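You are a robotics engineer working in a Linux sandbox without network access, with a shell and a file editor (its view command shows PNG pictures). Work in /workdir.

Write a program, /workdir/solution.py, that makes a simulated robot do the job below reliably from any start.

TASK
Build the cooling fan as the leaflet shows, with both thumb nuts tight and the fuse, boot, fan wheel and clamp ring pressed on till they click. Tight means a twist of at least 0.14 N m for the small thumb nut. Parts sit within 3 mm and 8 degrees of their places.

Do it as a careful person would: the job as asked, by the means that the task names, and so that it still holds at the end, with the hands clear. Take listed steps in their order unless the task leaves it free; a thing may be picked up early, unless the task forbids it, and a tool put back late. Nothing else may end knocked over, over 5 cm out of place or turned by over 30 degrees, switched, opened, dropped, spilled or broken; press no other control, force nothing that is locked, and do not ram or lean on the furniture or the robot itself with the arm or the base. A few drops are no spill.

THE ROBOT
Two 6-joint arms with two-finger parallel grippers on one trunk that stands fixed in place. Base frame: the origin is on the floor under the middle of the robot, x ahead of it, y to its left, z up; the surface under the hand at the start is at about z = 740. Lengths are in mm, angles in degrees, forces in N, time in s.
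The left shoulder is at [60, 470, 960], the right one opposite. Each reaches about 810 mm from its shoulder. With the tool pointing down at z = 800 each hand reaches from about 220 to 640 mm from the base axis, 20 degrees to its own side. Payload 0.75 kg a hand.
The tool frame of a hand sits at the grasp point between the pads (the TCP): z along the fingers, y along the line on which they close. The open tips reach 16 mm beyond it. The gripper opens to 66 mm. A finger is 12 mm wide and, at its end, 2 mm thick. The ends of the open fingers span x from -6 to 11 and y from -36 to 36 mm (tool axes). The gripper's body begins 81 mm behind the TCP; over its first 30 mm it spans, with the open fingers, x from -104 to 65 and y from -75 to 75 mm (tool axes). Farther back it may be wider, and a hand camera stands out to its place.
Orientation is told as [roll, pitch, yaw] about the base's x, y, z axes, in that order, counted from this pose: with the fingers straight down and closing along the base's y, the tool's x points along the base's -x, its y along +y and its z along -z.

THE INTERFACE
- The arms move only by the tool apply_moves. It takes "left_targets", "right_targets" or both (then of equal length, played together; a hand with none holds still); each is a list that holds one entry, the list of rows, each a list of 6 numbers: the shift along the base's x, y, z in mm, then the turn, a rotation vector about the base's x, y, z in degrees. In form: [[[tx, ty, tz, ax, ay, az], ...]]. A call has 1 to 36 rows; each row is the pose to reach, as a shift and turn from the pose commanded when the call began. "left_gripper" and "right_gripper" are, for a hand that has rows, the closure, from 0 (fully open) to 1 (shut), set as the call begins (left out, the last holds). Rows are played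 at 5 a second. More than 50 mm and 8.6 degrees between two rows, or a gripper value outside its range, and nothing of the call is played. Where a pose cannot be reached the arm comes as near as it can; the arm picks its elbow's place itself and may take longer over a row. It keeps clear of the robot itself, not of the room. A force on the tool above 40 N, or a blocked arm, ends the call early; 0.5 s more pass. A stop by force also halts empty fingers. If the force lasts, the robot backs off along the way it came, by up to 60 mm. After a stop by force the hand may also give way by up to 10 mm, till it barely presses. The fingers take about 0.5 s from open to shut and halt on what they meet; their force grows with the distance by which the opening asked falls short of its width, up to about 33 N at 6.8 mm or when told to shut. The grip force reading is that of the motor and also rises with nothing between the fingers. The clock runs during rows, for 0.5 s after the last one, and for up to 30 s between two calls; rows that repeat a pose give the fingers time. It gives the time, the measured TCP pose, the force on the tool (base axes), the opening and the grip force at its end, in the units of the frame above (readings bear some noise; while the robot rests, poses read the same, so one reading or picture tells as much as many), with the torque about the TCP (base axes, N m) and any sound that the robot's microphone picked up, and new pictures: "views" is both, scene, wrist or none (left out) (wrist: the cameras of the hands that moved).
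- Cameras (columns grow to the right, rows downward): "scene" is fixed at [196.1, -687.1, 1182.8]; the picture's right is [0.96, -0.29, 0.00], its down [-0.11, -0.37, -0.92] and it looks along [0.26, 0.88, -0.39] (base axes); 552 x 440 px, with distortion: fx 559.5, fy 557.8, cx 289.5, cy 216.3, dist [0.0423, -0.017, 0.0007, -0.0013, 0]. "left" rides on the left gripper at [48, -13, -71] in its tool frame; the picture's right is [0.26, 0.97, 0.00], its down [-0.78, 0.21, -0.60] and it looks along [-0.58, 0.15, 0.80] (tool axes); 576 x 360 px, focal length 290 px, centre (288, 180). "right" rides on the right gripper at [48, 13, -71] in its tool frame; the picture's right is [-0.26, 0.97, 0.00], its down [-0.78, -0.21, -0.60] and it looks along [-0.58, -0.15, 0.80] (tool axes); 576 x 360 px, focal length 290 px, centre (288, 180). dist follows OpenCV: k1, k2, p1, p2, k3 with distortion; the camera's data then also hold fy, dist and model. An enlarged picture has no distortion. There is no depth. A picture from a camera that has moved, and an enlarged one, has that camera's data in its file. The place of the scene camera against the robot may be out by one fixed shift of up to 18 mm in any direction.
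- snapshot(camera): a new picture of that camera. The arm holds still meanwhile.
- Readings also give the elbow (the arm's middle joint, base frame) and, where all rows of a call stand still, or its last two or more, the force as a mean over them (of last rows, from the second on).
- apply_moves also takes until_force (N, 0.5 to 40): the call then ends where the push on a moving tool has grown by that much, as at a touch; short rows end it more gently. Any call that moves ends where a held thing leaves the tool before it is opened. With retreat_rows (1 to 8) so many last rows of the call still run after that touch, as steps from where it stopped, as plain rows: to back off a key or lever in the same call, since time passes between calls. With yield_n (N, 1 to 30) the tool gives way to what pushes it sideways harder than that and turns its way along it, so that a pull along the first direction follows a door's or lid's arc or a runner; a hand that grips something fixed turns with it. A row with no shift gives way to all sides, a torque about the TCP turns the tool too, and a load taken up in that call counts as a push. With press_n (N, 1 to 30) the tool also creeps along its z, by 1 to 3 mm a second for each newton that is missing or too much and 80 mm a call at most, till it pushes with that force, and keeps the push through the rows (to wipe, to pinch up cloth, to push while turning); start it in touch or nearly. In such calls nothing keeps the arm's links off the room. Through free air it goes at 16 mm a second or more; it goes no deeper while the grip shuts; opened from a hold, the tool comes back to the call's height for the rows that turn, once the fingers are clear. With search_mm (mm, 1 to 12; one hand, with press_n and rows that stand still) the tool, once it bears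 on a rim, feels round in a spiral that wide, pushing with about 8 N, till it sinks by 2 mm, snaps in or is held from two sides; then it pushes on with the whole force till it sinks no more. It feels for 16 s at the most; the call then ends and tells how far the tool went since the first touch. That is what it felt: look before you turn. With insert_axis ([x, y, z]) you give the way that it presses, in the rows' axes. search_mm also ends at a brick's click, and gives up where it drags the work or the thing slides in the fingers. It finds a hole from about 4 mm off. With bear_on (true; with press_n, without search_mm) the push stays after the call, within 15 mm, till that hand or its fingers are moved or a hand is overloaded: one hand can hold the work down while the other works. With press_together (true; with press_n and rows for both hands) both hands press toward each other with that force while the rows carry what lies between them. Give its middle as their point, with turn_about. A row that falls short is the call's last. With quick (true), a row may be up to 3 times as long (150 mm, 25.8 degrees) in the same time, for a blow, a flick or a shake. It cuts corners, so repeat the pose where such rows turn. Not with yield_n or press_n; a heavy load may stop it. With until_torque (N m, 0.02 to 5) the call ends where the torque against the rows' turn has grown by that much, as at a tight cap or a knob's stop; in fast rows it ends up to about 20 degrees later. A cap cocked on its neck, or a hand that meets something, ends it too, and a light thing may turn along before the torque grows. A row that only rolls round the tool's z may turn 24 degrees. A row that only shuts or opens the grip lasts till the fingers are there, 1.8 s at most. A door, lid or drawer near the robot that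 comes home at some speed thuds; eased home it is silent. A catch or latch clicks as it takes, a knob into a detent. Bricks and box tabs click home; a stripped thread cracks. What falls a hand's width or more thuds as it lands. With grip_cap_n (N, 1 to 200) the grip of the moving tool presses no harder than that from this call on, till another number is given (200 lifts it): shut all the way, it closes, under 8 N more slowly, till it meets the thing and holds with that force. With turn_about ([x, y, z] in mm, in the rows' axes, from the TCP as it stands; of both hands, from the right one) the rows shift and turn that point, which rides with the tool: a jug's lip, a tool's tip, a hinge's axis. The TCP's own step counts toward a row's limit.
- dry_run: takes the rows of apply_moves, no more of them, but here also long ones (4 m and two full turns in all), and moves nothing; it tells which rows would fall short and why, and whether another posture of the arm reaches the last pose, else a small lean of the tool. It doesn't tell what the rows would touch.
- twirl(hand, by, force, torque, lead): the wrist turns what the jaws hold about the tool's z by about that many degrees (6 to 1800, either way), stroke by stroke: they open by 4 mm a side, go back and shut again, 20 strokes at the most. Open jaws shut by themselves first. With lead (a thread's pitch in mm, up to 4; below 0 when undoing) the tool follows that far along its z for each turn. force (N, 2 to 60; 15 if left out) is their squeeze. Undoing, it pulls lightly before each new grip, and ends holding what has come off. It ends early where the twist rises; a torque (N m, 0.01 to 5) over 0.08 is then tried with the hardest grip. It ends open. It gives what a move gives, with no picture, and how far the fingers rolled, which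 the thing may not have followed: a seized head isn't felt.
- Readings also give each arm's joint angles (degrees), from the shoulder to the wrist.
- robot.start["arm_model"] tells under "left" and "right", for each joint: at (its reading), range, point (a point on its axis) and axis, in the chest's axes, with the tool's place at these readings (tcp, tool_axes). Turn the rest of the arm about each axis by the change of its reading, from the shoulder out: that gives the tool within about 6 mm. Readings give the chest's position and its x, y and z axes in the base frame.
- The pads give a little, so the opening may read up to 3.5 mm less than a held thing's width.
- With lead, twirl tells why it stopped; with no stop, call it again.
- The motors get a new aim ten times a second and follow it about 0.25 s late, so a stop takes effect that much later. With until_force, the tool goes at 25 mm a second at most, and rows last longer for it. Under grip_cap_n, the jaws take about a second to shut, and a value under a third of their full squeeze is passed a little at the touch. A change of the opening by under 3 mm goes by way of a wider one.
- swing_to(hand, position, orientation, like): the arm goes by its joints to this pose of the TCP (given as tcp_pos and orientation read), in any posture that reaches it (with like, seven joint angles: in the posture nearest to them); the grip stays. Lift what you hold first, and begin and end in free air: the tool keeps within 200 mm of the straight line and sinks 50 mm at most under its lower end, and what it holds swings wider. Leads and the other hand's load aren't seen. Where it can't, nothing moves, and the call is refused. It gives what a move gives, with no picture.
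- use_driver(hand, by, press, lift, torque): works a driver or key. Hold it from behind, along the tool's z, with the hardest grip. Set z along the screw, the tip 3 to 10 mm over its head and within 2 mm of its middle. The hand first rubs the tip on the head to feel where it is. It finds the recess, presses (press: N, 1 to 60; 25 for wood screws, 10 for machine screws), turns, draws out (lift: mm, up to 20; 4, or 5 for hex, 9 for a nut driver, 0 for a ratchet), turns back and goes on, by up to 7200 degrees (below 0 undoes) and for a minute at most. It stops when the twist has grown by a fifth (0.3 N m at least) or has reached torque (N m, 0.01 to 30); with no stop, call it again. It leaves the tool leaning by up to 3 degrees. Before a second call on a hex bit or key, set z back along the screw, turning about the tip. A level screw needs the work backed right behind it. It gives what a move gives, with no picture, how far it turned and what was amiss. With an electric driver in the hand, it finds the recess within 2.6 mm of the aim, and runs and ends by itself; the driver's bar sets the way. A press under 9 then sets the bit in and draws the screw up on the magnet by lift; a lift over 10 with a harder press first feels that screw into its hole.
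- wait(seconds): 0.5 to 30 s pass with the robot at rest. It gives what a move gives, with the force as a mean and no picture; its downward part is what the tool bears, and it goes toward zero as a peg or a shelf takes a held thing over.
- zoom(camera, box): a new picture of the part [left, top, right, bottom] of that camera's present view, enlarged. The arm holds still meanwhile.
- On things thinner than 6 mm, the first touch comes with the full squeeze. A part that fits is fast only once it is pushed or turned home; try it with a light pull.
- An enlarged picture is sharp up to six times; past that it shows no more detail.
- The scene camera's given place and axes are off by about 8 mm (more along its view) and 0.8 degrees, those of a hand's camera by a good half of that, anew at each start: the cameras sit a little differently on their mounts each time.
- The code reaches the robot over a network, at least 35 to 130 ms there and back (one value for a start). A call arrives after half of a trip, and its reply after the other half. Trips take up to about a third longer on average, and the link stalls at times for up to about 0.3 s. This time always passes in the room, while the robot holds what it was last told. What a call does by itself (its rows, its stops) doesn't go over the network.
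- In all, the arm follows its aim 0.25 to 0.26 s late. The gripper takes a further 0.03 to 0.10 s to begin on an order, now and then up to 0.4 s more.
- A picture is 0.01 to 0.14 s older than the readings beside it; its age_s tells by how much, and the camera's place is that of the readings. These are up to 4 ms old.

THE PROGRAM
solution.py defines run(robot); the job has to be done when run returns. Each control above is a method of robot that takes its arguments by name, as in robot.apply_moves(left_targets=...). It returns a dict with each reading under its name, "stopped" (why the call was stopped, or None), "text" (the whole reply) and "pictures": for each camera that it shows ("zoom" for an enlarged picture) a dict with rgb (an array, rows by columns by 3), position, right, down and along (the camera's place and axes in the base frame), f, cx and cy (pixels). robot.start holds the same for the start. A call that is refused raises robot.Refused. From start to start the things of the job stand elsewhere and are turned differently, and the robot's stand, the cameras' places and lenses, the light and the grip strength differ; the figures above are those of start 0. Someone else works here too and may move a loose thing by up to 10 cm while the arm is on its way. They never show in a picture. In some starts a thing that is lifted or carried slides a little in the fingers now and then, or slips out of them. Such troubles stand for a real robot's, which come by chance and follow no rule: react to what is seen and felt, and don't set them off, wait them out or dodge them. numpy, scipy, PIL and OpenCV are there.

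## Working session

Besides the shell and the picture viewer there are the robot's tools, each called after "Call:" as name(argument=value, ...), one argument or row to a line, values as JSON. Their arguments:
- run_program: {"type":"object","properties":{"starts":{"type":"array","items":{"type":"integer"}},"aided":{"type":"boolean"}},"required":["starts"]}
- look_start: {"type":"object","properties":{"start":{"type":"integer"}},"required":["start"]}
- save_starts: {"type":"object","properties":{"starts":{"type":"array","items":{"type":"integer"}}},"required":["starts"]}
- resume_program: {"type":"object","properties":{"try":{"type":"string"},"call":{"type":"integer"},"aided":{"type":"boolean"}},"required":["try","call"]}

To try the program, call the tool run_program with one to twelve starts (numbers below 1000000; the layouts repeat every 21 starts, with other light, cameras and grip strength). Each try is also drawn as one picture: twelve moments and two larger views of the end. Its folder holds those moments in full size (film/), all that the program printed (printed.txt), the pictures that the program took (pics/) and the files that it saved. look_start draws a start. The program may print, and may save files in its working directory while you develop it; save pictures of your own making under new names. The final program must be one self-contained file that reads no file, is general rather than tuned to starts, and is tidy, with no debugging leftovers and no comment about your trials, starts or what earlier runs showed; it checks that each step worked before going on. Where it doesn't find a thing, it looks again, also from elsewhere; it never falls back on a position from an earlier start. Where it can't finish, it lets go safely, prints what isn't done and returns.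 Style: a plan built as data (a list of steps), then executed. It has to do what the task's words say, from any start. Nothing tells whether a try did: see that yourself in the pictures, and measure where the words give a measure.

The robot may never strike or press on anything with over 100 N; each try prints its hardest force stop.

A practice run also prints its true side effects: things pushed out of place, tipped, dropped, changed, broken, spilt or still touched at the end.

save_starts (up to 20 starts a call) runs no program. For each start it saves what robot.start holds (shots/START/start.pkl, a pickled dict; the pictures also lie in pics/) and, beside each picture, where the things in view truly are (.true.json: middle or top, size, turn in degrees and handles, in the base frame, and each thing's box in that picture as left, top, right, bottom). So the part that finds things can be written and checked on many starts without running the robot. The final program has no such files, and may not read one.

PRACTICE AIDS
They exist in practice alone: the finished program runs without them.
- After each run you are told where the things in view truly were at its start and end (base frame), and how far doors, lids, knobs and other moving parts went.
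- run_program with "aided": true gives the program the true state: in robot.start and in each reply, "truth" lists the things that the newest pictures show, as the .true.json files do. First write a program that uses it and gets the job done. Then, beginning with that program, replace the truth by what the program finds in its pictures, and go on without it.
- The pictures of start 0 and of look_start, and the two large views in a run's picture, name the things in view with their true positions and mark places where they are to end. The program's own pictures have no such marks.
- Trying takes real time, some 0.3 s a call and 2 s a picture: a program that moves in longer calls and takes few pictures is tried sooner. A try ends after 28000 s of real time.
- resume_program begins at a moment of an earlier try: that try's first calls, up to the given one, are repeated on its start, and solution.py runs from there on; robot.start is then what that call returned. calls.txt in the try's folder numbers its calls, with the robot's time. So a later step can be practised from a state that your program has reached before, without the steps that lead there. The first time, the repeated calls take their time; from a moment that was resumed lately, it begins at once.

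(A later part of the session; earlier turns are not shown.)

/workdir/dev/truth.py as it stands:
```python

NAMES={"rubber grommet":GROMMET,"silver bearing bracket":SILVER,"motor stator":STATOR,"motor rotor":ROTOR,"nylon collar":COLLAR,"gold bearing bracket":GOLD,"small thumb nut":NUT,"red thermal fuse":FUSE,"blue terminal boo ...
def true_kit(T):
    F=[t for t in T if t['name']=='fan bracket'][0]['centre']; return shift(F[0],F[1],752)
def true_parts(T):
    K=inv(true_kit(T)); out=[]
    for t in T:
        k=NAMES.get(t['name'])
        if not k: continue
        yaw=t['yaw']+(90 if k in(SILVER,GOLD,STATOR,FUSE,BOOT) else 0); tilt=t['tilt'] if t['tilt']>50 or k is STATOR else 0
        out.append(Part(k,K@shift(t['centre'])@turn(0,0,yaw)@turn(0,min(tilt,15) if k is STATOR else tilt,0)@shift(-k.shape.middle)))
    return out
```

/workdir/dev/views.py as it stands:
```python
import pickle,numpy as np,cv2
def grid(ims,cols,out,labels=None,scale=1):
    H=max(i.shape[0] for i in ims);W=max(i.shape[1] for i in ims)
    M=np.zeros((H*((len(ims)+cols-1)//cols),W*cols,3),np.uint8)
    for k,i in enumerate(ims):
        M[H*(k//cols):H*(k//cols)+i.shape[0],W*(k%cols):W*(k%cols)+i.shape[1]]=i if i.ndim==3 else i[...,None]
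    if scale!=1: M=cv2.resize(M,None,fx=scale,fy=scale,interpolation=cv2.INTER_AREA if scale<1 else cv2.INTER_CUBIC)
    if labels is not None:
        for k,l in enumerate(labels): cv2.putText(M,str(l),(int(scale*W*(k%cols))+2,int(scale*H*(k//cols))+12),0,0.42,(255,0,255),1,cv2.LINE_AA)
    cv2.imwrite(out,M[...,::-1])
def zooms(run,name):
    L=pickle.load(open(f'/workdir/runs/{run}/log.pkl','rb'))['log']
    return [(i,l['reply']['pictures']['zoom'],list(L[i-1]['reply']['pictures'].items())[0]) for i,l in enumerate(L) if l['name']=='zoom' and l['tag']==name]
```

```bash
cd /workdir; cat src/65_plan.py src/70_find.py
```

```text
# ---------------------------------------------------------------------------
# Choosing arms and holds, with stops on the table where a part has to be turned or handed over
# ---------------------------------------------------------------------------

HOVER = 42.0
STOP_COST = 9.0


@dataclass
class Hold:
    """The pose of the tool in a part's frame."""
    pose: np.ndarray
    pinch: Pinch


@dataclass
class Move:
    """An arm takes a part at start and leaves it at end, which is its seat or a stop on the way."""
    arm: Arm
    hold: Hold
    start: np.ndarray
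    end: np.ndarray
    opening: float
    is_last: bool
    let_go: float


@dataclass
class Step:
    """A step of the plan; its action is called till it tells that the step is done.

    A part goes down past some heights over its seat at which it may catch, pushed with up to force.
    It may slide the last mm by itself, or it may have to click.
    """
    task: str
    action: callable
    kind: Kind
    seat: np.ndarray
    gates: tuple = ()
    force: float = 0.0
    slides: float = 0.0
    clicks: bool = False


@functools.lru_cache(maxsize=None)
def holds_of(kind):
    return [Hold(shift(pinch.point) @ leaning(azimuth, lean) @ shift(0, 0, pinch.depth) @ inv(PADS), pinch)
            for pinch in kind.pinches for azimuth in pinch.azimuths for lean in range(-175, 181, 5)]


def backed(tool, distance):
    """Tool poses drawn back, halfway between straight up and along the fingers."""
    tool = np.array(tool)
    tool[..., :3, 3] += unit(UP - tool[..., :3, 2]) * distance
    return tool


def posture_cost(arm, tools):
    """How awkward tool poses are for an arm; infinite where they are out of its range."""
    joints = arm.joints_for(tools)
    margin = joint_margin(joints)
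    cost = (np.maximum(18 - margin, 0) / 9) ** 2 + (np.maximum(55 - joints[..., 2], 0) / 18) ** 2
    cost += (joints[..., 3] / 90) ** 2 + (joints[..., 5] / 150) ** 2
    lean = np.degrees(np.arccos(np.clip(-tools[..., 2, 2], -1, 1)))
    cost += (lean / 42) ** 3 + (np.degrees(tools[..., 2, 1]) / 15) ** 2
    return np.where(margin > 2, cost, np.inf)


def crowding(room):
    return np.inf if room < 0.3 else max(4 - room, 0) ** 2 / 2


def hand_gaps(arm, width, tools, cloud):
    return np.min([gap(arm.shape(min(width, FULL_WIDTH)), tool, cloud) for tool in tools], 0)


@functools.lru_cache(maxsize=None)
def hold_cost(kind, index, side):
    """What speaks against a hold, wherever the part is."""
    hold = holds_of(kind)[index]
    cloud = apply(inv(hold.pose), kind.shape.cloud)
    if hand_shape(hold.pinch.width + 0.6, side).distance(cloud).min() < 0.1:
        return np.inf
    return hold.pinch.cost + crowding(hand_shape(hold.pinch.width + 9, side).distance(cloud).min() + 2.5)


def table_cost(arm, kind, hold, pose, cloud):
    """The cost of taking or leaving a part that rests at a pose, and the opening to do it with."""
    tools = [backed(pose @ hold.pose, distance) for distance in (0, 5, 12, 25, HOVER)]
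    options, trunk = [], min(trunk_gap(arm, joints) for joints in arm.joints_for(tools)) / 3 + 4
    for spare in (14, 8):
        floor, room = hand_gaps(arm, hold.pinch.width + spare, tools, cloud)
        own = hand_gaps(arm, hold.pinch.width + spare, tools[1:3], apply(pose, kind.shape.cloud))[1]
        body = apply(tools[0], arm.shape().cloud[arm.shape().cloud[:, 2] < -30])
        room = min(room, trunk, own + 1, floor + 3, (body[:, 2] - ground(body, 5)).min() - 4)
        options.append((crowding(room) + (14 - spare) / 4, hold.pinch.width + spare))
        if options[0][0] < 1.5:
            break
    return min(options)


def seat_cost(arm, hold, seat, step, cloud):
    """The cost of lowering a part, letting go and drawing back, and how far above its seat to let go."""
    width, options = hold.pinch.width, [(np.inf, 0)]
    heights = np.arange(0, step.gates[0] + 9, 4.0)
    rooms = np.minimum.accumulate([min(gap(arm.shape(width), shift(0, 0, z) @ seat @ hold.pose, cloud)) for z in heights[::-1]])
    for z, room in zip(heights, rooms[::-1]):
        if z <= step.slides and z / 4 + crowding(room + 1) < min(options)[0]:
            away = [backed(shift(0, 0, z) @ seat @ hold.pose, distance) for distance in (0, 6, 14, 26, HOVER)]
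            options.append((z / 4 + crowding(min(room, *hand_gaps(arm, width + 4, away, cloud) + 1) + 1), z))
    return min(options)


def free_spots(world, part):
    """Some places on the bench with room for a part."""
    others, radius = world.obstacles(part), part.shape.radius
    others = others[others[:, 2] > ground(others) + 1][::4, :2]
    spots = np.array([(x, y, 0) for x in range(-300, 81, 20) for y in range(-380, 381, 20)], float)
    spots[:, 2] = ground(spots)
    ahead, aside = apply(inv(world.robot_base), spots)[:, :2].T
    level = ground(spots, radius + 12) == ground(spots, -radius - 12)
    free = cKDTree(others).query(spots[:, :2])[0] - radius
    merit = np.where(level & (free > 12) & (ahead > 270), 2 * np.minimum(free, 60), -1e6)
    chosen = {int(np.argmax(merit - np.hypot(ahead - x, aside - y))) for x, y in ((330, 0), (420, 0), (400, 200), (400, -200))}
    return spots[sorted(chosen)]


def stops(world, part):
    """Poses in which a part may be put down."""
    kind = part.kind
    tilts = [tilt for tilt in kind.tilts if (kind, tilt) not in ((ROTOR, 0), (NUT, 90))]
    return [kind.lying(spot, yaw, tilt) for spot in free_spots(world, part) for tilt in tilts
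            for yaw in range(0, 360 // (kind.spins if tilt % 180 == 0 else 1), 30)]


def plan_move(world, part, step):
    """The first move of the cheapest way to bring a part to its seat; without a step, to bring it out of the way."""
    kind, holder = part.kind, world.holder(part)
    holds = holds_of(kind) + ([Hold(inv(holder.held), holder.pinch)] if holder else [])
    level = turn(0, 0, heading(part.pose[:3, 2])) @ turn(0, tilt_of(part.pose), 0)
    ends = [stop for stop in stops(world, part) if step or norm(stop[:2, 3] - part.pose[:2, 3]) > 90]
    places = np.array([kind.twin(part.pose, level), *([world.base @ step.seat] if step else []), *ends])
    grips, seat = kind.twins[:, None] @ np.array([hold.pose for hold in holds]), 1 if step else None
    cloud = world.obstacles(part)

    # The cost of each (place, arm, hold, twin) by reach alone; room is checked once it is on the cheapest way.
    costs, openings = np.full((len(places), 2, len(holds), len(kind.twins)), np.inf, np.float32), {}
    for index, place in enumerate(places):
        tools = (place @ grips).swapaxes(0, 1)
        likely = (tools[..., 2, 2] < (-0.25 if index == seat else -0.5)) & (abs(tools[..., 2, 1]) < (0.75 if index == 0 else 0.25))
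        tools = tools[likely]
        above = shift(0, 0, step.gates[0] + 15) @ tools if index == seat else backed(tools, HOVER)
        for number, arm in enumerate(world.arms):
            costs[index, number][likely] = np.maximum(posture_cost(arm, tools), posture_cost(arm, above))
    if holder:
        present = 0, world.arms.index(holder), len(holds) - 1, 0
        costs[0] = costs[:, 1 - present[1], -1] = np.inf
        costs[present] = openings[present] = 0
        costs[1, :, -1] += np.inf if part.needs_new_hold else 0
    cheapest = costs.min(3).reshape(len(places), -1)

    def check(index, number, hold, twin):
        arm, pose, opening = world.arms[number], places[index] @ kind.twins[twin], 0
        cost = hold_cost(kind, hold, arm.side) if hold < len(holds_of(kind)) else 0
        if np.isinf(cost):
            costs[:, number, hold] = np.inf
        elif index == seat:
            extra, opening = seat_cost(arm, holds[hold], pose, step, cloud)
            cost += extra
        else:
            extra, opening = table_cost(arm, kind, holds[hold], pose, cloud)
            tool = pose @ holds[hold].pose
            cost = cost / 2 + extra + sum(4 for failed in part.failed_grips if index == 0 and norm(difference(tool, failed)) < 20)
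        costs[index, number, hold, twin] += cost
        cheapest[:, number * len(holds) + hold] = costs[:, number, hold].min(1)
        openings[index, number, hold, twin] = opening

    for _ in range(3000):
        way = cheapest_way(cheapest, [seat] if step else range(1, len(places)))
        if not way:
            break
        keys = [(index, *divmod(choice, len(holds))) for index, choice in way]
        keys = [(*key, int(costs[key].argmin())) for key in keys]
        unchecked = [key for key in keys if key not in openings]
        if not unchecked:
            start, end = (places[index] @ kind.twins[twin] for index, _, _, twin in keys[:2])
            return Move(world.arms[keys[0][1]], holds[keys[0][2]], start, end, openings[keys[0]], keys[1][0] == seat, openings[keys[1]])
        for key in set(unchecked):
            check(*key)
    return None


def cheapest_way(costs, goals):
    """The (place, choice) pairs of up to four moves from place 0 to one of some goals, by costs[place, choice]."""
    reached = np.where(np.arange(len(costs)) == 0, 0, np.inf)
    trail, best, way = [], np.inf, []
    for _ in range(4):
        carrying = reached[:, None] + costs
        leaving = carrying.min(0) + costs
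        trail.append((carrying.argmin(0), leaving.argmin(1)))
        reached = leaving.min(1) + STOP_COST
        place = min(goals, key=reached.__getitem__)
        if reached[place] < best:
            best, way = reached[place], []
            for sources, choices in trail[::-1]:
                choice = int(choices[place])
                way = [(int(sources[choice]), choice), (place, choice), *way]
                place = way[0][0]
        reached[[0, *goals]] = np.inf
        if best <= reached.min() + STOP_COST:
            break
    return way

# ---------------------------------------------------------------------------
# Finding the kit, and learning from it how the arms' readings err
# ---------------------------------------------------------------------------

def aimed(arm, focus, azimuth, slope, distance):
    """The tool pose from which the camera looks at a point."""
    along = apply(turn(0, 0, azimuth) @ turn(0, slope, 0), (1, 0, 0))
    tool = leaning(azimuth, 54 - slope)
    tool = swing((tool @ arm.mount)[:3, 2], along) @ tool
    return placed(tool @ arm.mount, focus - distance * along) @ inv(arm.mount)


def facing(arm, focus, swerve, slope, distance):
    """The same, with the azimuth counted from the line between the shoulder and the point."""
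    return aimed(arm, np.array(focus, float), heading(focus - arm.shoulder[:3, 3]) + swerve, slope, distance)


def scene_picture(world, raw):
    camera = shift(raw["position"])
    camera[:3, :3] = Rotation.from_matrix(np.transpose([raw["right"], raw["down"], raw["along"]])).as_matrix()
    return Picture(raw, world.robot_base @ camera)


def spot_kit(world, picture):
    guesses = [shift(x, y, 0) @ turn(0, 0, yaw) for x in range(-120, 121, 60) for y in range(-280, 281, 70) for yaw in range(-8, 9, 4)]
    starts = [placed(pose, picture.on_level(picture.project(pose[:3, 3]), 0))
              for _, pose in slide(world.bench, guesses, picture, 45, 4, stride=2)[:8]]
    return best_fit(refine(world.bench, pose, [picture], sureness((30, 30, 8), (1.5, 1.5, 4)), 8) for pose in starts)


def find_kit(world):
    def pictures():
        height, width = world.robot.start["pictures"]["scene"]["rgb"].shape[:2]
        yield scene_picture(world, world.robot.zoom(camera="scene", box=[0, 0, width, height])["pictures"]["zoom"])
        for arm in world.arms:
            travel(world, arm, arm.joints_for(facing(arm, (0, 0, 0), 0, 50, 420)))
            world.pause()
            yield arm.snapshot()

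    for picture in pictures():
        fit = spot_kit(world, picture)
        if fit.score > 0.42:
            world.place_kit(inv(world.robot_base) @ upright(fit.pose, 0))
            return
    raise Trouble("the fan's base is nowhere to be seen")


def calibrate(world, arm):
    """Learn how the camera sits on the hand, where the hand truly is and how its joints drag."""
    stations = []
    for swerve, slope, distance in ((-15, 44, 370), (20, 38, 330), (0, 30, 280)):
        posts = arm.joints_for([facing(arm, (0, 0, 80), swerve * arm.side, slope, distance + more) for more in range(0, 300, 30)])
        travel(world, arm, posts[np.argmax(np.minimum(joint_margin(posts), 15))], FULL_WIDTH)
        world.pause()
        stations.append((arm.joints, world.robot.snapshot(camera=arm.name)["pictures"][arm.name]))
    arm.find_mount([world.robot.start["pictures"][arm.name], *[raw for _, raw in stations]])
    fits = []
    for arm.joints, raw in stations:
        arm.forget(150)
        fits.append(world.take_bearings(arm, [arm.picture(raw)]))
    if not any(fits):
        raise Trouble(f"the {arm.name} hand doesn't see the fan's base")
    arm.feel_friction()
    travel(world, arm, home(arm))


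# ---------------------------------------------------------------------------
# Finding the loose parts
# ---------------------------------------------------------------------------

# Shares of a part's edges that have to be found.
SEEN, CLEARLY_SEEN = 0.42, 0.6


def bench_cells(world, step, height=7.0):
    """Points over the ground, all over the stretch of bench where parts may lie, and which are in the open."""
    x, y = np.meshgrid(np.arange(-370, 160, step), np.arange(-470, 471, step), indexing="ij")
    cells = np.dstack([x, y, x * 0.0])
    cells[..., 2] = world.floor(cells.reshape(-1, 3)).reshape(x.shape) + height
    return cells, (apply(inv(world.robot_base), cells)[..., 0] > 215) & (LEAFLET.distance(cells) > 6)


def outlooks(world, wanted, count, distance):
    """Arms and tool poses from which some points are seen best, each from as many sides as can be."""
    spacing = max(np.ptp(wanted, axis=0)) / 9 + 20
    foci = np.unique((wanted / spacing).round() * spacing * (1, 1, 0), axis=0)
    posts = [(arm, facing(arm, focus, swerve, slope, distance)) for arm in world.arms for focus in foci
             for swerve, slope in ((0, 72), (0, 56), (0, 40), (-40, 50), (40, 50))]
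    posts = [(arm, tool) for arm, tool in posts if joint_margin(arm.joints_for(tool)) > 10
             and trunk_gap(arm, arm.joints_for(tool)) > 30]
    views = [arm.view_from(tool, FULL_WIDTH) for arm, tool in posts]
    sharpness = np.array([view.shows(wanted, [(BASE, world.base)]) * view.holds(view.project(wanted), 12)
                          * np.minimum(1.1 * distance / np.linalg.norm(wanted - view.eye, axis=1), 1) ** 2 for view in views])
    need, chosen = np.ones(len(wanted)), []
    for _ in range(count):
        chosen.append(int(np.argmax(sharpness @ need)))
        need *= 1 - 0.7 * sharpness[chosen[-1]]
        sharpness *= [[0.6 if norm(view.eye - views[chosen[-1]].eye) < 90 else 1] for view in views]
    return sorted((posts[index] for index in chosen), key=lambda post: (post[0].side, post[0].side * post[1][1, 3]))


def overlook(world, wanted, count, distance):
    pictures = []
    for arm, tool in outlooks(world, wanted, count, distance):
        travel(world, arm, arm.joints_for(tool), FULL_WIDTH)
        world.pause()
        pictures.append(arm.mosaic(world.look((arm, None, 0))[0]))
    return pictures


def clutter_at(picture, points):
    """How much the edges around some points run in all directions, as they do on a part and not along the board."""
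    shrink = 2 ** round(np.log2(picture.focal / 400))
    ways = picture.edge_field(shrink)[..., :2]
    strength = np.linalg.norm(ways, axis=2, keepdims=True)
    around = cv2.GaussianBlur(np.dstack([ways, strength]) * strength, (0, 0), 5)
    around = cv2.remap(around, (picture.project(points) / shrink).astype(np.float32), None, cv2.INTER_LINEAR)
    return around[..., 2] - np.hypot(around[..., 0], around[..., 1])


def tints_at(picture, points, around):
    """The brightness, redness and blueness at some points, set against the table as the ground around them tells it."""
    tints, grounds = (np.log(picture.colours(each) + 8) @ [[0, 1, 0], [1, -1, -1], [0, 0, 1]] for each in (points, around))
    return tints - np.median(grounds - np.outer(ground(around) == 0, TINTS["green"][:3]), 0)


def likeness(tints, colour, on_top=True):
    """How well tints suit a colour. Faces to the side are darker and mirror the ground."""
    *usual, spread = TINTS[colour]
    shade, spreads = ((0, 0, 0), (spread, 0.15, 0.14)) if on_top else ((-0.65, -0.1, -0.02), (0.6, 0.36, 0.2))
    return np.exp(-0.5 * np.linalg.norm((tints - usual - shade) / (spreads + np.abs(usual) * (0, 0.35, 0.3)), axis=-1) ** 4)


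def likely_spots(world, shape, pictures):
    """Places on the bench where the pictures show something unknown in the colours of a part, the likeliest first."""
    height = min(np.ptp(shape.cloud[:, 2]) / 2 + 3, 20)
    cells, in_open = bench_cells(world, 4, height)
    colours, amounts = np.unique(shape.colours, return_counts=True)
    points, known = cells.reshape(-1, 3), [(BASE, world.base), (LEAFLET, np.eye(4)), *world.solids()]
    sums, count = 0, 1e-6
    for picture in pictures:
        seen = picture.shows(points, known)
        if seen.any():
            tints = tints_at(picture, points, points[seen]).reshape(cells.shape)
            layers = [np.log(clutter_at(picture, cells) + 0.002), *[likeness(tints, colour) for colour in colours]]
            sums, count = sums + np.dstack(layers) * seen.reshape(*in_open.shape, 1), count + seen.reshape(*in_open.shape, 1)
    taken = np.vstack([LEAFLET.cloud, *[part.cloud for part in world.parts if not part.fitted]])
    in_open &= (count[..., 0] >= 1) & (cKDTree(taken[:, :2]).query(cells[..., :2], distance_upper_bound=9)[0] > 5)
    means = sums / count
    clutter = np.clip(np.exp(means[..., :1]) - 0.04, 0, 0.15) * in_open[..., None]
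    odds = np.atleast_3d(cv2.GaussianBlur(clutter * (means[..., 1:] + 0.02), (0, 0), 0.4 + shape.radius / 12))
    odds = (odds ** (amounts ** 0.5 / np.sum(amounts ** 0.5))).prod(2) * in_open
    while odds.max() > 0:
        spot = points[odds.argmax()]
        odds[np.linalg.norm((cells - spot)[..., :2], axis=2) < 10 + shape.radius / 3] = 0
        yield spot - height * UP


def colour_match(shape, pose, picture, screens):
    """How well the colours where a part would be suit the part."""
    around = apply(pose, shape.middle) + np.vstack([spokes(9, 2) * (shape.radius + more) for more in (6, 14, 25, 40, 90)])
    around[:, 2] = ground(around) + 0.5
    around = around[picture.shows(around, screens) & (around[:, 0] < BOARD_X[1])]
    points, normals = apply(pose, shape.skin[:, :3]), shape.skin[:, 3:] @ pose[:3, :3].T
    shows = (unit(picture.eye - points) * normals).sum(1) > 0.3
    shows[shows] = picture.shows((points + normals)[shows], [*screens, (shape, pose)])
    if len(around) < 5 or shows.sum() < 5:
        return 0.3
    tints, colours, tops = tints_at(picture, points[shows], around), shape.colours[shows], normals[shows, 2] > 0.5
    groups = [likeness(tints[(colours == colour) & (tops == top)], colour, top) for colour, top in set(zip(colours, tops))]
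    match = np.average([np.log(0.04 + np.percentile(group, 65)) for group in groups], weights=[len(group) ** 0.5 for group in groups])
    return min(1.0, 1.25 * np.exp(match))


def views_of(point, radius, pictures, screens):
    """The pictures that show the space around a point, the best first."""
    around = point + np.vstack([spokes(1, 1) * radius * 0.7 + 3 * UP, UP])
    worth = np.array([picture.shows(around, screens).mean() ** 3 * picture.scale(point) for picture in pictures])
    return [pictures[index] for index in np.argsort(-worth) if worth[index] > 0.25 * worth.max()]


def verified(shape, pose, floor, first, pictures, screens):
    """Find from further pictures how far off a part seen in a first one is, and how well it fits there."""
    middle = apply(pose, shape.middle)
    pixel, height = first.project(middle), floor + middle[2] - apply(pose, shape.cloud)[:, 2].min()
    poses = [shift(first.on_level(pixel, height + z) - middle) @ pose for z in (-12, -6, 0, 6, 12)]
    others = views_of(apply(poses[2], shape.middle), shape.radius, [each for each in pictures if each is not first], screens)[:3]
    views, starts = [first, *others], poses[2:3]
    if others:
        across = max(others, key=lambda view: angle_between(view.eye - middle, first.eye - middle))
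        starts = [start for _, start in slide(shape, poses, across, 1, 1.2, screens)[:2]]
    fit = best_fit(refine(shape, start, views, sureness(4, 10), 2.5, screens) for start in starts)
    singles = [refine(shape, fit.pose, [view], sureness(1, 0.5), 1, screens) for view in views]
    scores = np.array([single.score * colour_match(shape, single.pose, view, screens) for single, view in zip(singles, views)])
    weights = np.array([(single.share * view.scale(middle)) ** 2 + 1e-6 for single, view in zip(singles, views)])
    weights[scores.argmin()] *= 0.3 if len(views) > 2 else 1
    return replace(fit, score=np.average(scores, weights=weights) * min(1, 0.5 + 0.35 * sum(single.share ** 2 for single in singles)))


def rocked(shape, pose, picture, screens):
    """Fit a roughly placed part to one picture, tipping it this way and that while that helps."""
    prior = sureness((5, 5, 0.5), 12, picture.camera)
    fit = refine(shape, pose, [picture], prior, 3, screens, stride=2)
    while 0.3 < fit.score < 0.66:
        middle = shift(apply(fit.pose, shape.middle))
        tipped = best_fit(refine(shape, middle @ turn(x, y, 0) @ inv(middle) @ fit.pose, [picture], prior, 3, screens, stride=2)
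                          for x, y in ((15, 0), (-15, 0), (0, 15), (0, -15)))
        if tipped.score < fit.score + 0.02:
            break
        fit = tipped
    return fit


def can_lie(world, part, but):
    """Whether a part would rest on something, without being inside anything."""
    gaps = np.min([part.cloud[:, 2] - TABLE, *[shape.distance(apply(inv(pose), part.cloud)) for shape, pose in world.screens(but)]], 0)
    others = [(LEAFLET, shift(-4, 0, 0)), *world.solids(but)]
    inside = np.mean([shape.distance(apply(inv(pose), part.cloud)) < 2 for shape, pose in others], 1)
    return bool(-6 < gaps.min() < 8 and np.mean(gaps < -0.5) < 0.4 and inside.max() < 0.45)


def fit_near(world, kind, spot, pictures, but=None):
    """The best fit of a kind of part that lies in any way around a spot."""
    shape, screens, fits = kind.shape, [(LEAFLET, np.eye(4)), *world.screens(but)], []
    for picture in views_of(spot, shape.radius, pictures, screens)[:2]:
        rough = []
        for tilt in (*kind.tilts, *kind.leans):
            yaws = np.arange(0, 360 if tilt % 180 else 360 / kind.spins, np.clip(300 / shape.radius, 6, 22.5))
            slid = slide(shape, [kind.lying(spot, yaw, tilt) for yaw in yaws], picture, 0.5 * shape.radius + 6,
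                         np.clip(shape.radius / 24, 0.9, 2), stride=2, screened=False)
            rough += sorted(((match * colour_match(shape, pose, picture, screens), pose) for match, pose in slid[:4]),
                            key=lambda entry: -entry[0])[:1 + (shape.radius > 30)]
        for match, pose in rough:
            if match > max(0.25, 0.65 * max(entry[0] for entry in rough)):
                fit = rocked(shape, pose, picture, screens)
                if fit.score * colour_match(shape, fit.pose, picture, screens) > 0.35:
                    fit = verified(shape, fit.pose, spot[2], picture, pictures, screens)
                    fits += [fit] * can_lie(world, Part(kind, fit.pose), but)
        if best_fit(fits).score > CLEARLY_SEEN:
            break
    return best_fit(fits)


def missing(world):
    return [kind for kind, count in KIT.items() for _ in range(count - sum(part.kind is kind for part in world.parts))]


def find_parts(world, pictures):
    """Look for the missing parts in some pictures: the striking ones first, and those that look alike together."""
    for alike in ((WHEEL,), (STATOR,), (GOLD,), (NUT,), (FUSE,), (BOOT,), (GROMMET, RING), (SILVER,), (ROTOR,), (COLLAR,)):
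        if set(alike).isdisjoint(missing(world)):
            continue
        candidates, spots = [], itertools.islice(likely_spots(world, alike[0].shape, pictures), 14)
        for spot in [*spots, None]:
            if spot is not None:
                fit, kind = max(((fit_near(world, kind, spot, pictures), kind) for kind in alike), key=lambda entry: entry[0].score)
                candidates.append((fit.score, Part(kind, fit.pose)))
            for score, part in sorted(candidates, key=lambda candidate: -candidate[0]):
                if score > (SEEN if spot is None else CLEARLY_SEEN) and part.kind in missing(world) and can_lie(world, part, None):
                    world.parts.append(part)
            if set(alike).isdisjoint(missing(world)):
                break


def refit(world, part, pictures, reach, prior):
    """Fit a part to pictures, starting from what is known of it; the first picture is searched that far."""
    screens = world.screens(part)

    def fitted(pose, slop):
        return refine(part.shape, pose, pictures, prior.information, slop, screens, prior.pose, size_doubt=0.015)

    slid = slide(part.shape, [prior.pose], pictures[0], reach, 0.7, screens)
    return best_fit([fitted(prior.pose, 1.0), *[fitted(pose, slop) for _, pose in slid for slop in (1.0, 2.5)]])


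def fit_over(world, part, pictures, seat, height):
    """Fit a part that is on its seat or hangs up to some height over it."""
    return best_fit(refit(world, part, pictures, 3, Fit(shift(0, 0, z) @ seat, information=sureness((0.8, 0.8, 4), 2.5)))
                    for z in np.arange(0, height + 4, 4))


def forget_moved(world, pictures):
    """Drop the loose parts that some pictures show not to be where they were."""
    for part in [part for part in world.resting() if not part.fitted]:
        views = views_of(part.middle, part.shape.radius, pictures, world.screens(part))[:3]
        fits = [refit(world, part, [view], 5, Fit(part.pose, information=sureness(3, 3))) for view in views if view.scale(part.middle) > 1.7]
        if any(fit.share > 0.8 for fit in fits) and best_fit(fits).score < SEEN:
            world.lose(part)


def search(world, step):
    """Look for the part of a step: around where it was last seen, then all over the bench and from nearer by."""
    kind, seat = step.kind, world.base @ step.seat
    cells, in_open = bench_cells(world, 30)
    cells, wanting = cells[in_open], missing(world).count(kind)
    rounds = [(cells[(abs(cells[:, 1]) < 390) & (cells[:, 0] > -300)], 8, 360), (cells, 12, 280)]
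    if kind in world.last_seen:
        rounds.insert(0, (cells[np.argsort(np.linalg.norm((cells - world.last_seen[kind])[:, :2], axis=1))[:50]], 3, 290))
    for wanted, count, distance in rounds:
        pictures = overlook(world, wanted, count, distance)
        forget_moved(world, pictures)
        views = views_of(apply(seat, kind.shape.middle), kind.shape.radius, pictures, world.screens())[:3]
        if kind in world.last_seen and views:
            fit = fit_over(world, Part(kind, seat), views, seat, step.gates[0])
            if fit.score > SEEN + 0.05:
                world.parts.append(Part(kind, fit.pose))
        find_parts(world, pictures)
        if missing(world).count(kind) < wanting:
            return
    raise Trouble(f"the {kind.name} is nowhere to be seen", 4)
```

```bash
cd /workdir; df -h /workdir | tail -1; du -sh runs ckpt; ls runs/029_start7/ ; ls runs/029_start7/pics | head -8; sed -n 1,75p src/40_vision.py; cat dev/lib.py | head -80; cat ov.py
```

```text
/dev/vda        252G  4.1G   78G   5% /
2.3G	runs
1.6M	ckpt
calls.txt
film
film.png
log.txt
o
pics
printed.txt
rec.pkl
solution.py
1015_right.json
1015_right.png
1016_zoom.json
1016_zoom.png
1017_zoom.json
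1017_zoom.png
1022_zoom.json
1022_zoom.png
# ---------------------------------------------------------------------------
# Fitting the models to the edges in pictures
# ---------------------------------------------------------------------------

BLACK_LEVEL = 45.0


class Picture:
    """A picture, with the pose of its camera and the solids that may hide things in it."""

    def __init__(self, raw, camera, screens=()):
        self.rgb = np.ascontiguousarray(raw["rgb"], np.uint8)
        self.focal = float(raw["f"])
        self.centre = np.array([raw["cx"], raw["cy"]], float) - 0.5
        self.size = np.array(self.rgb.shape[1::-1])
        self.camera = camera
        self.screens = list(screens)
        self.smooth = cv2.GaussianBlur(self.rgb.astype(np.float32), (0, 0), 0.8)
        self.fields = {}

    @property
    def eye(self):
        return self.camera[:3, 3]

    def project(self, points):
        local = apply(inv(self.camera), points)
        return local[..., :2] / np.maximum(local[..., 2:], 1e-3) * self.focal + self.centre

    def scale(self, point):
        """Pixels per mm at a point."""
        return self.focal / max((point - self.eye) @ self.camera[:3, 2], 20.0)

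    def rays(self, pixels):
        flat = (np.asarray(pixels, float) - self.centre) / self.focal
        return flat @ self.camera[:3, :2].T + self.camera[:3, 2]

    def on_level(self, pixels, z):
        rays = self.rays(pixels)
        return self.eye + rays * (z - self.eye[2]) / np.minimum(rays[..., 2:], -1e-3)

    def holds(self, pixels, margin=3):
        return ((pixels > margin) & (pixels < self.size - 1 - margin)).all(-1)

    def shows(self, points, screens=()):
        """Which points are in the picture and behind no screen."""
        shows = self.holds(self.project(points))
        for shape, pose in [*self.screens, *screens]:
            back = inv(pose)
            shows[shows] = ~shape.hides(apply(back, points[shows]), apply(back, self.eye))
        return shows

    def colours(self, points):
        pixels = np.clip(self.project(points).round().astype(int), 0, self.size - 1)
        return self.rgb[pixels[:, 1], pixels[:, 0]].astype(float)

    def edge_field(self, shrink):
        """Edge strength times the doubled and fourfold edge direction, in a shrunk copy."""
        if shrink not in self.fields:
            small = cv2.resize(self.smooth, None, fx=1 / shrink, fy=1 / shrink, interpolation=cv2.INTER_AREA)
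            small = 100 * np.log(small + BLACK_LEVEL)
            small = small - 0.7 * cv2.GaussianBlur(small, (0, 0), 2.5)
            gx, gy = (cv2.Scharr(small, cv2.CV_32F, *order) / 32 for order in ((1, 0), (0, 1)))
            cos, sin = (gx * gx - gy * gy).sum(2), (2 * gx * gy).sum(2)
            power = np.hypot(cos, sin) + 1e-6
            strength = power / (power + max(1.5, 8 * np.percentile(power[::3, ::3], 40)))
            cos, sin = cos / power, sin / power
            layers = np.dstack([cos, sin, 0.6 * (cos * cos - sin * sin), 1.2 * cos * sin]) * strength[..., None]
            self.fields[shrink] = cv2.GaussianBlur(layers.astype(np.float32), (0, 0), 0.9)
        return self.fields[shrink]


@dataclass
class Trace:
    """The visible edge points of a model in one picture."""
    index: np.ndarray
import glob,sys,pickle,time,os
sys.path.insert(0,'/workdir/dev')
import types
_m=types.ModuleType('sol'); sys.modules['sol']=_m
for _f in sorted(glob.glob('/workdir/src/*.py')): exec(compile(open(_f).read(),_f,'exec'),_m.__dict__)
globals().update({k:v for k,v in _m.__dict__.items() if not k.startswith('__')})
from views import grid,zooms
np.set_printoptions(precision=2,suppress=True,linewidth=200)
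def rawcam(raw):
    T=np.eye(4); M=np.array([raw['right'],raw['down'],raw['along']]).T
    U,_,V=np.linalg.svd(M); T[:3,:3]=U@V; T[:3,3]=raw['position']; return T
def draw(pic,items,crop=None,up=1,gamma=1):
    im=(255*(pic.rgb/255.)**gamma).astype(np.uint8)
    if up!=1: im=cv2.resize(im,None,fx=up,fy=up,interpolation=cv2.INTER_CUBIC)
    px=None
    for it in items:
        sh,pose=it[:2]; col=it[2] if len(it)>2 else (255,0,255)
        d=trace(sh,pose,pic,it[3] if len(it)>3 else ())
        P=(d.pixels+.5)*up-.5
        if px is None and len(P): px=P
        for p in P: cv2.circle(im,(int(p[0]*16),int(p[1]*16)),10,col,-1,cv2.LINE_AA,4)
    if crop and px is not None:
        c=((px.min(0)+px.max(0))/2); im=cv2.getRectSubPix(im,crop,(float(int(c[0]))+.5,float(int(c[1]))+.5))
    return im
def fitparams(make,P,free,views,prior,rounds=4,slop=1.0,pri=3.0,verbose=True,anchored=False):
    """views: list of [pose,[pictures]]"""
    P=dict(P)
    for it in range(rounds):
        sl=max(slop*0.55**it,.2)
        S=make(**P); D=[make(**{**P,k:P[k]+1e-5}) for k in free]
        n=len(free); H=np.eye(n)/pri**2; g=np.zeros(n); sc=[]
        for v in views:
            f=refine(S,v[0],v[1],prior,slop=max(sl,.5),anchor=v[2] if anchored else None); v[0]=f.pose; sc.append(f.score)
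            A=np.zeros((6+n,6+n)); A[:6,:6]=prior; b=np.zeros(6+n)
            if anchored: b[:6]=prior@difference(v[2],v[0])
            for pic in v[1]:
                d=trace(S,v[0],pic)
                if len(d.points)<6: continue
                s=pic.scale(apply(v[0],d.points.mean(0))); wh,st=edges_near(pic,d,int(np.clip(3*sl*s,4,40)))
                _,J=pixel_rates(pic,v[0],d); eye=apply(inv(v[0]),pic.eye)
                K=np.array([((Dk.outline(eye)[0][d.index]-d.points)@v[0][:3,:3].T*J[:,:3]).sum(1)/1e-5 for Dk in D]).T
                J=np.c_[J,K]; noise=np.hypot(.6,.1*s)
                o=st**2*np.exp(-.5*wh**2/(noise**2+(sl*s)**2)); w=np.minimum(d.spans/6,1)*np.where(d.contour,1,.5)*o.sum(1)/(o.sum(1)+.15)/noise**2
                A+=(J.T*w)@J; b+=(J.T*w)@((o*wh).sum(1)/(o.sum(1)+1e-9))
            M=A[6:,:6]@np.linalg.inv(A[:6,:6]); H+=A[6:,6:]-M@A[:6,6:]; g+=b[6:]-M@b[:6]
        dp=np.linalg.solve(H,g)
        for k,x in zip(free,dp): P[k]+=x
    sd=np.sqrt(np.diag(np.linalg.inv(H)))
    if verbose: print('scores',np.array(sc)); print(', '.join('%s=%.3f(%.2f)'%(k,P[k],s) for k,s in zip(free,sd)))
    return P
def runlog(run): return pickle.load(open(f'/workdir/runs/{run}/log.pkl','rb'))
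import json
def truths(s):
    out=[]
    for k in range(s%21,40,21):
      for f in glob.glob(f'/workdir/shots/{k}/pics/*.true.json'):
        d=json.load(open(f)); d=d if isinstance(d,list) else d.get('things',d)
        for t in d:
            if not any(o['name']==t['name'] and norm(np.subtract(o['centre'],t['centre']))<8 for o in out): out.append(t)
    return out
exec(open('/workdir/dev/truth.py').read())
SHAPES={n:k.shape for n,k in NAMES.items()}
class FakeRobot:
    def __init__(s,start=0): s.start=pickle.load(open(f'/workdir/shots/{start}/start.pkl','rb'))
def fakeworld(layout):
    w=World(FakeRobot(layout)); T=truths(layout); w.place_kit(true_kit(T)); w.parts=true_parts(T)
    for a in w.arms: a.joints=home(a)
    return w
def unslim(d): return Picture(dict(rgb=d['rgb'],f=d['focal'],cx=d['centre'][0]+.5,cy=d['centre'][1]+.5),d['camera'])
def loadviews(f):
    pose,L=pickle.load(open(f,'rb')); return pose,[unslim(d) for d in L]
import inspect as _insp
def defaults(f): return {k:v.default for k,v in _insp.signature(f).parameters.items()}
def loadsurvey(s):
    D=pickle.load(open(sorted(glob.glob(f'/workdir/runs/*_start{s}/survey.pkl'))[-1],'rb')); P=[]
    for d in D['pics']:
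        d['rgb']=cv2.imdecode(d['rgb'],1); p=unslim(d); p.screens=[(fingers(66.0),d['scr'][0]),(hand_shape(66.0,-d['side']),d['scr'][1])]; P.append(p)
    w=World(FakeRobot(0)); w.place_kit(inv(D['state']['base']))
    return w,P,true_parts(truths(s))
import sys,glob,cv2,numpy as np
sys.path.insert(0,'/workdir/dev')
from views import grid
run=glob.glob('/workdir/runs/'+sys.argv[1]+'*')[0]; ims=[];lab=[]
for n in sys.argv[2:]:
    f=glob.glob(f'{run}/pics/*{int(n[1:]):03d}_*.png')[0] if n[0]=='p' else glob.glob(f'{run}/o/{int(n):03d}_*.jpg')[0]
    im=cv2.imread(f)[...,::-1]
    for k in range(0,im.shape[1],576): ims.append(im[:,k:k+576]); lab.append(n)
grid(ims,min(3,len(ims)) if len(ims)<10 else 4,'/tmp/a.png',lab,.8 if len(ims)<10 else .62)
```

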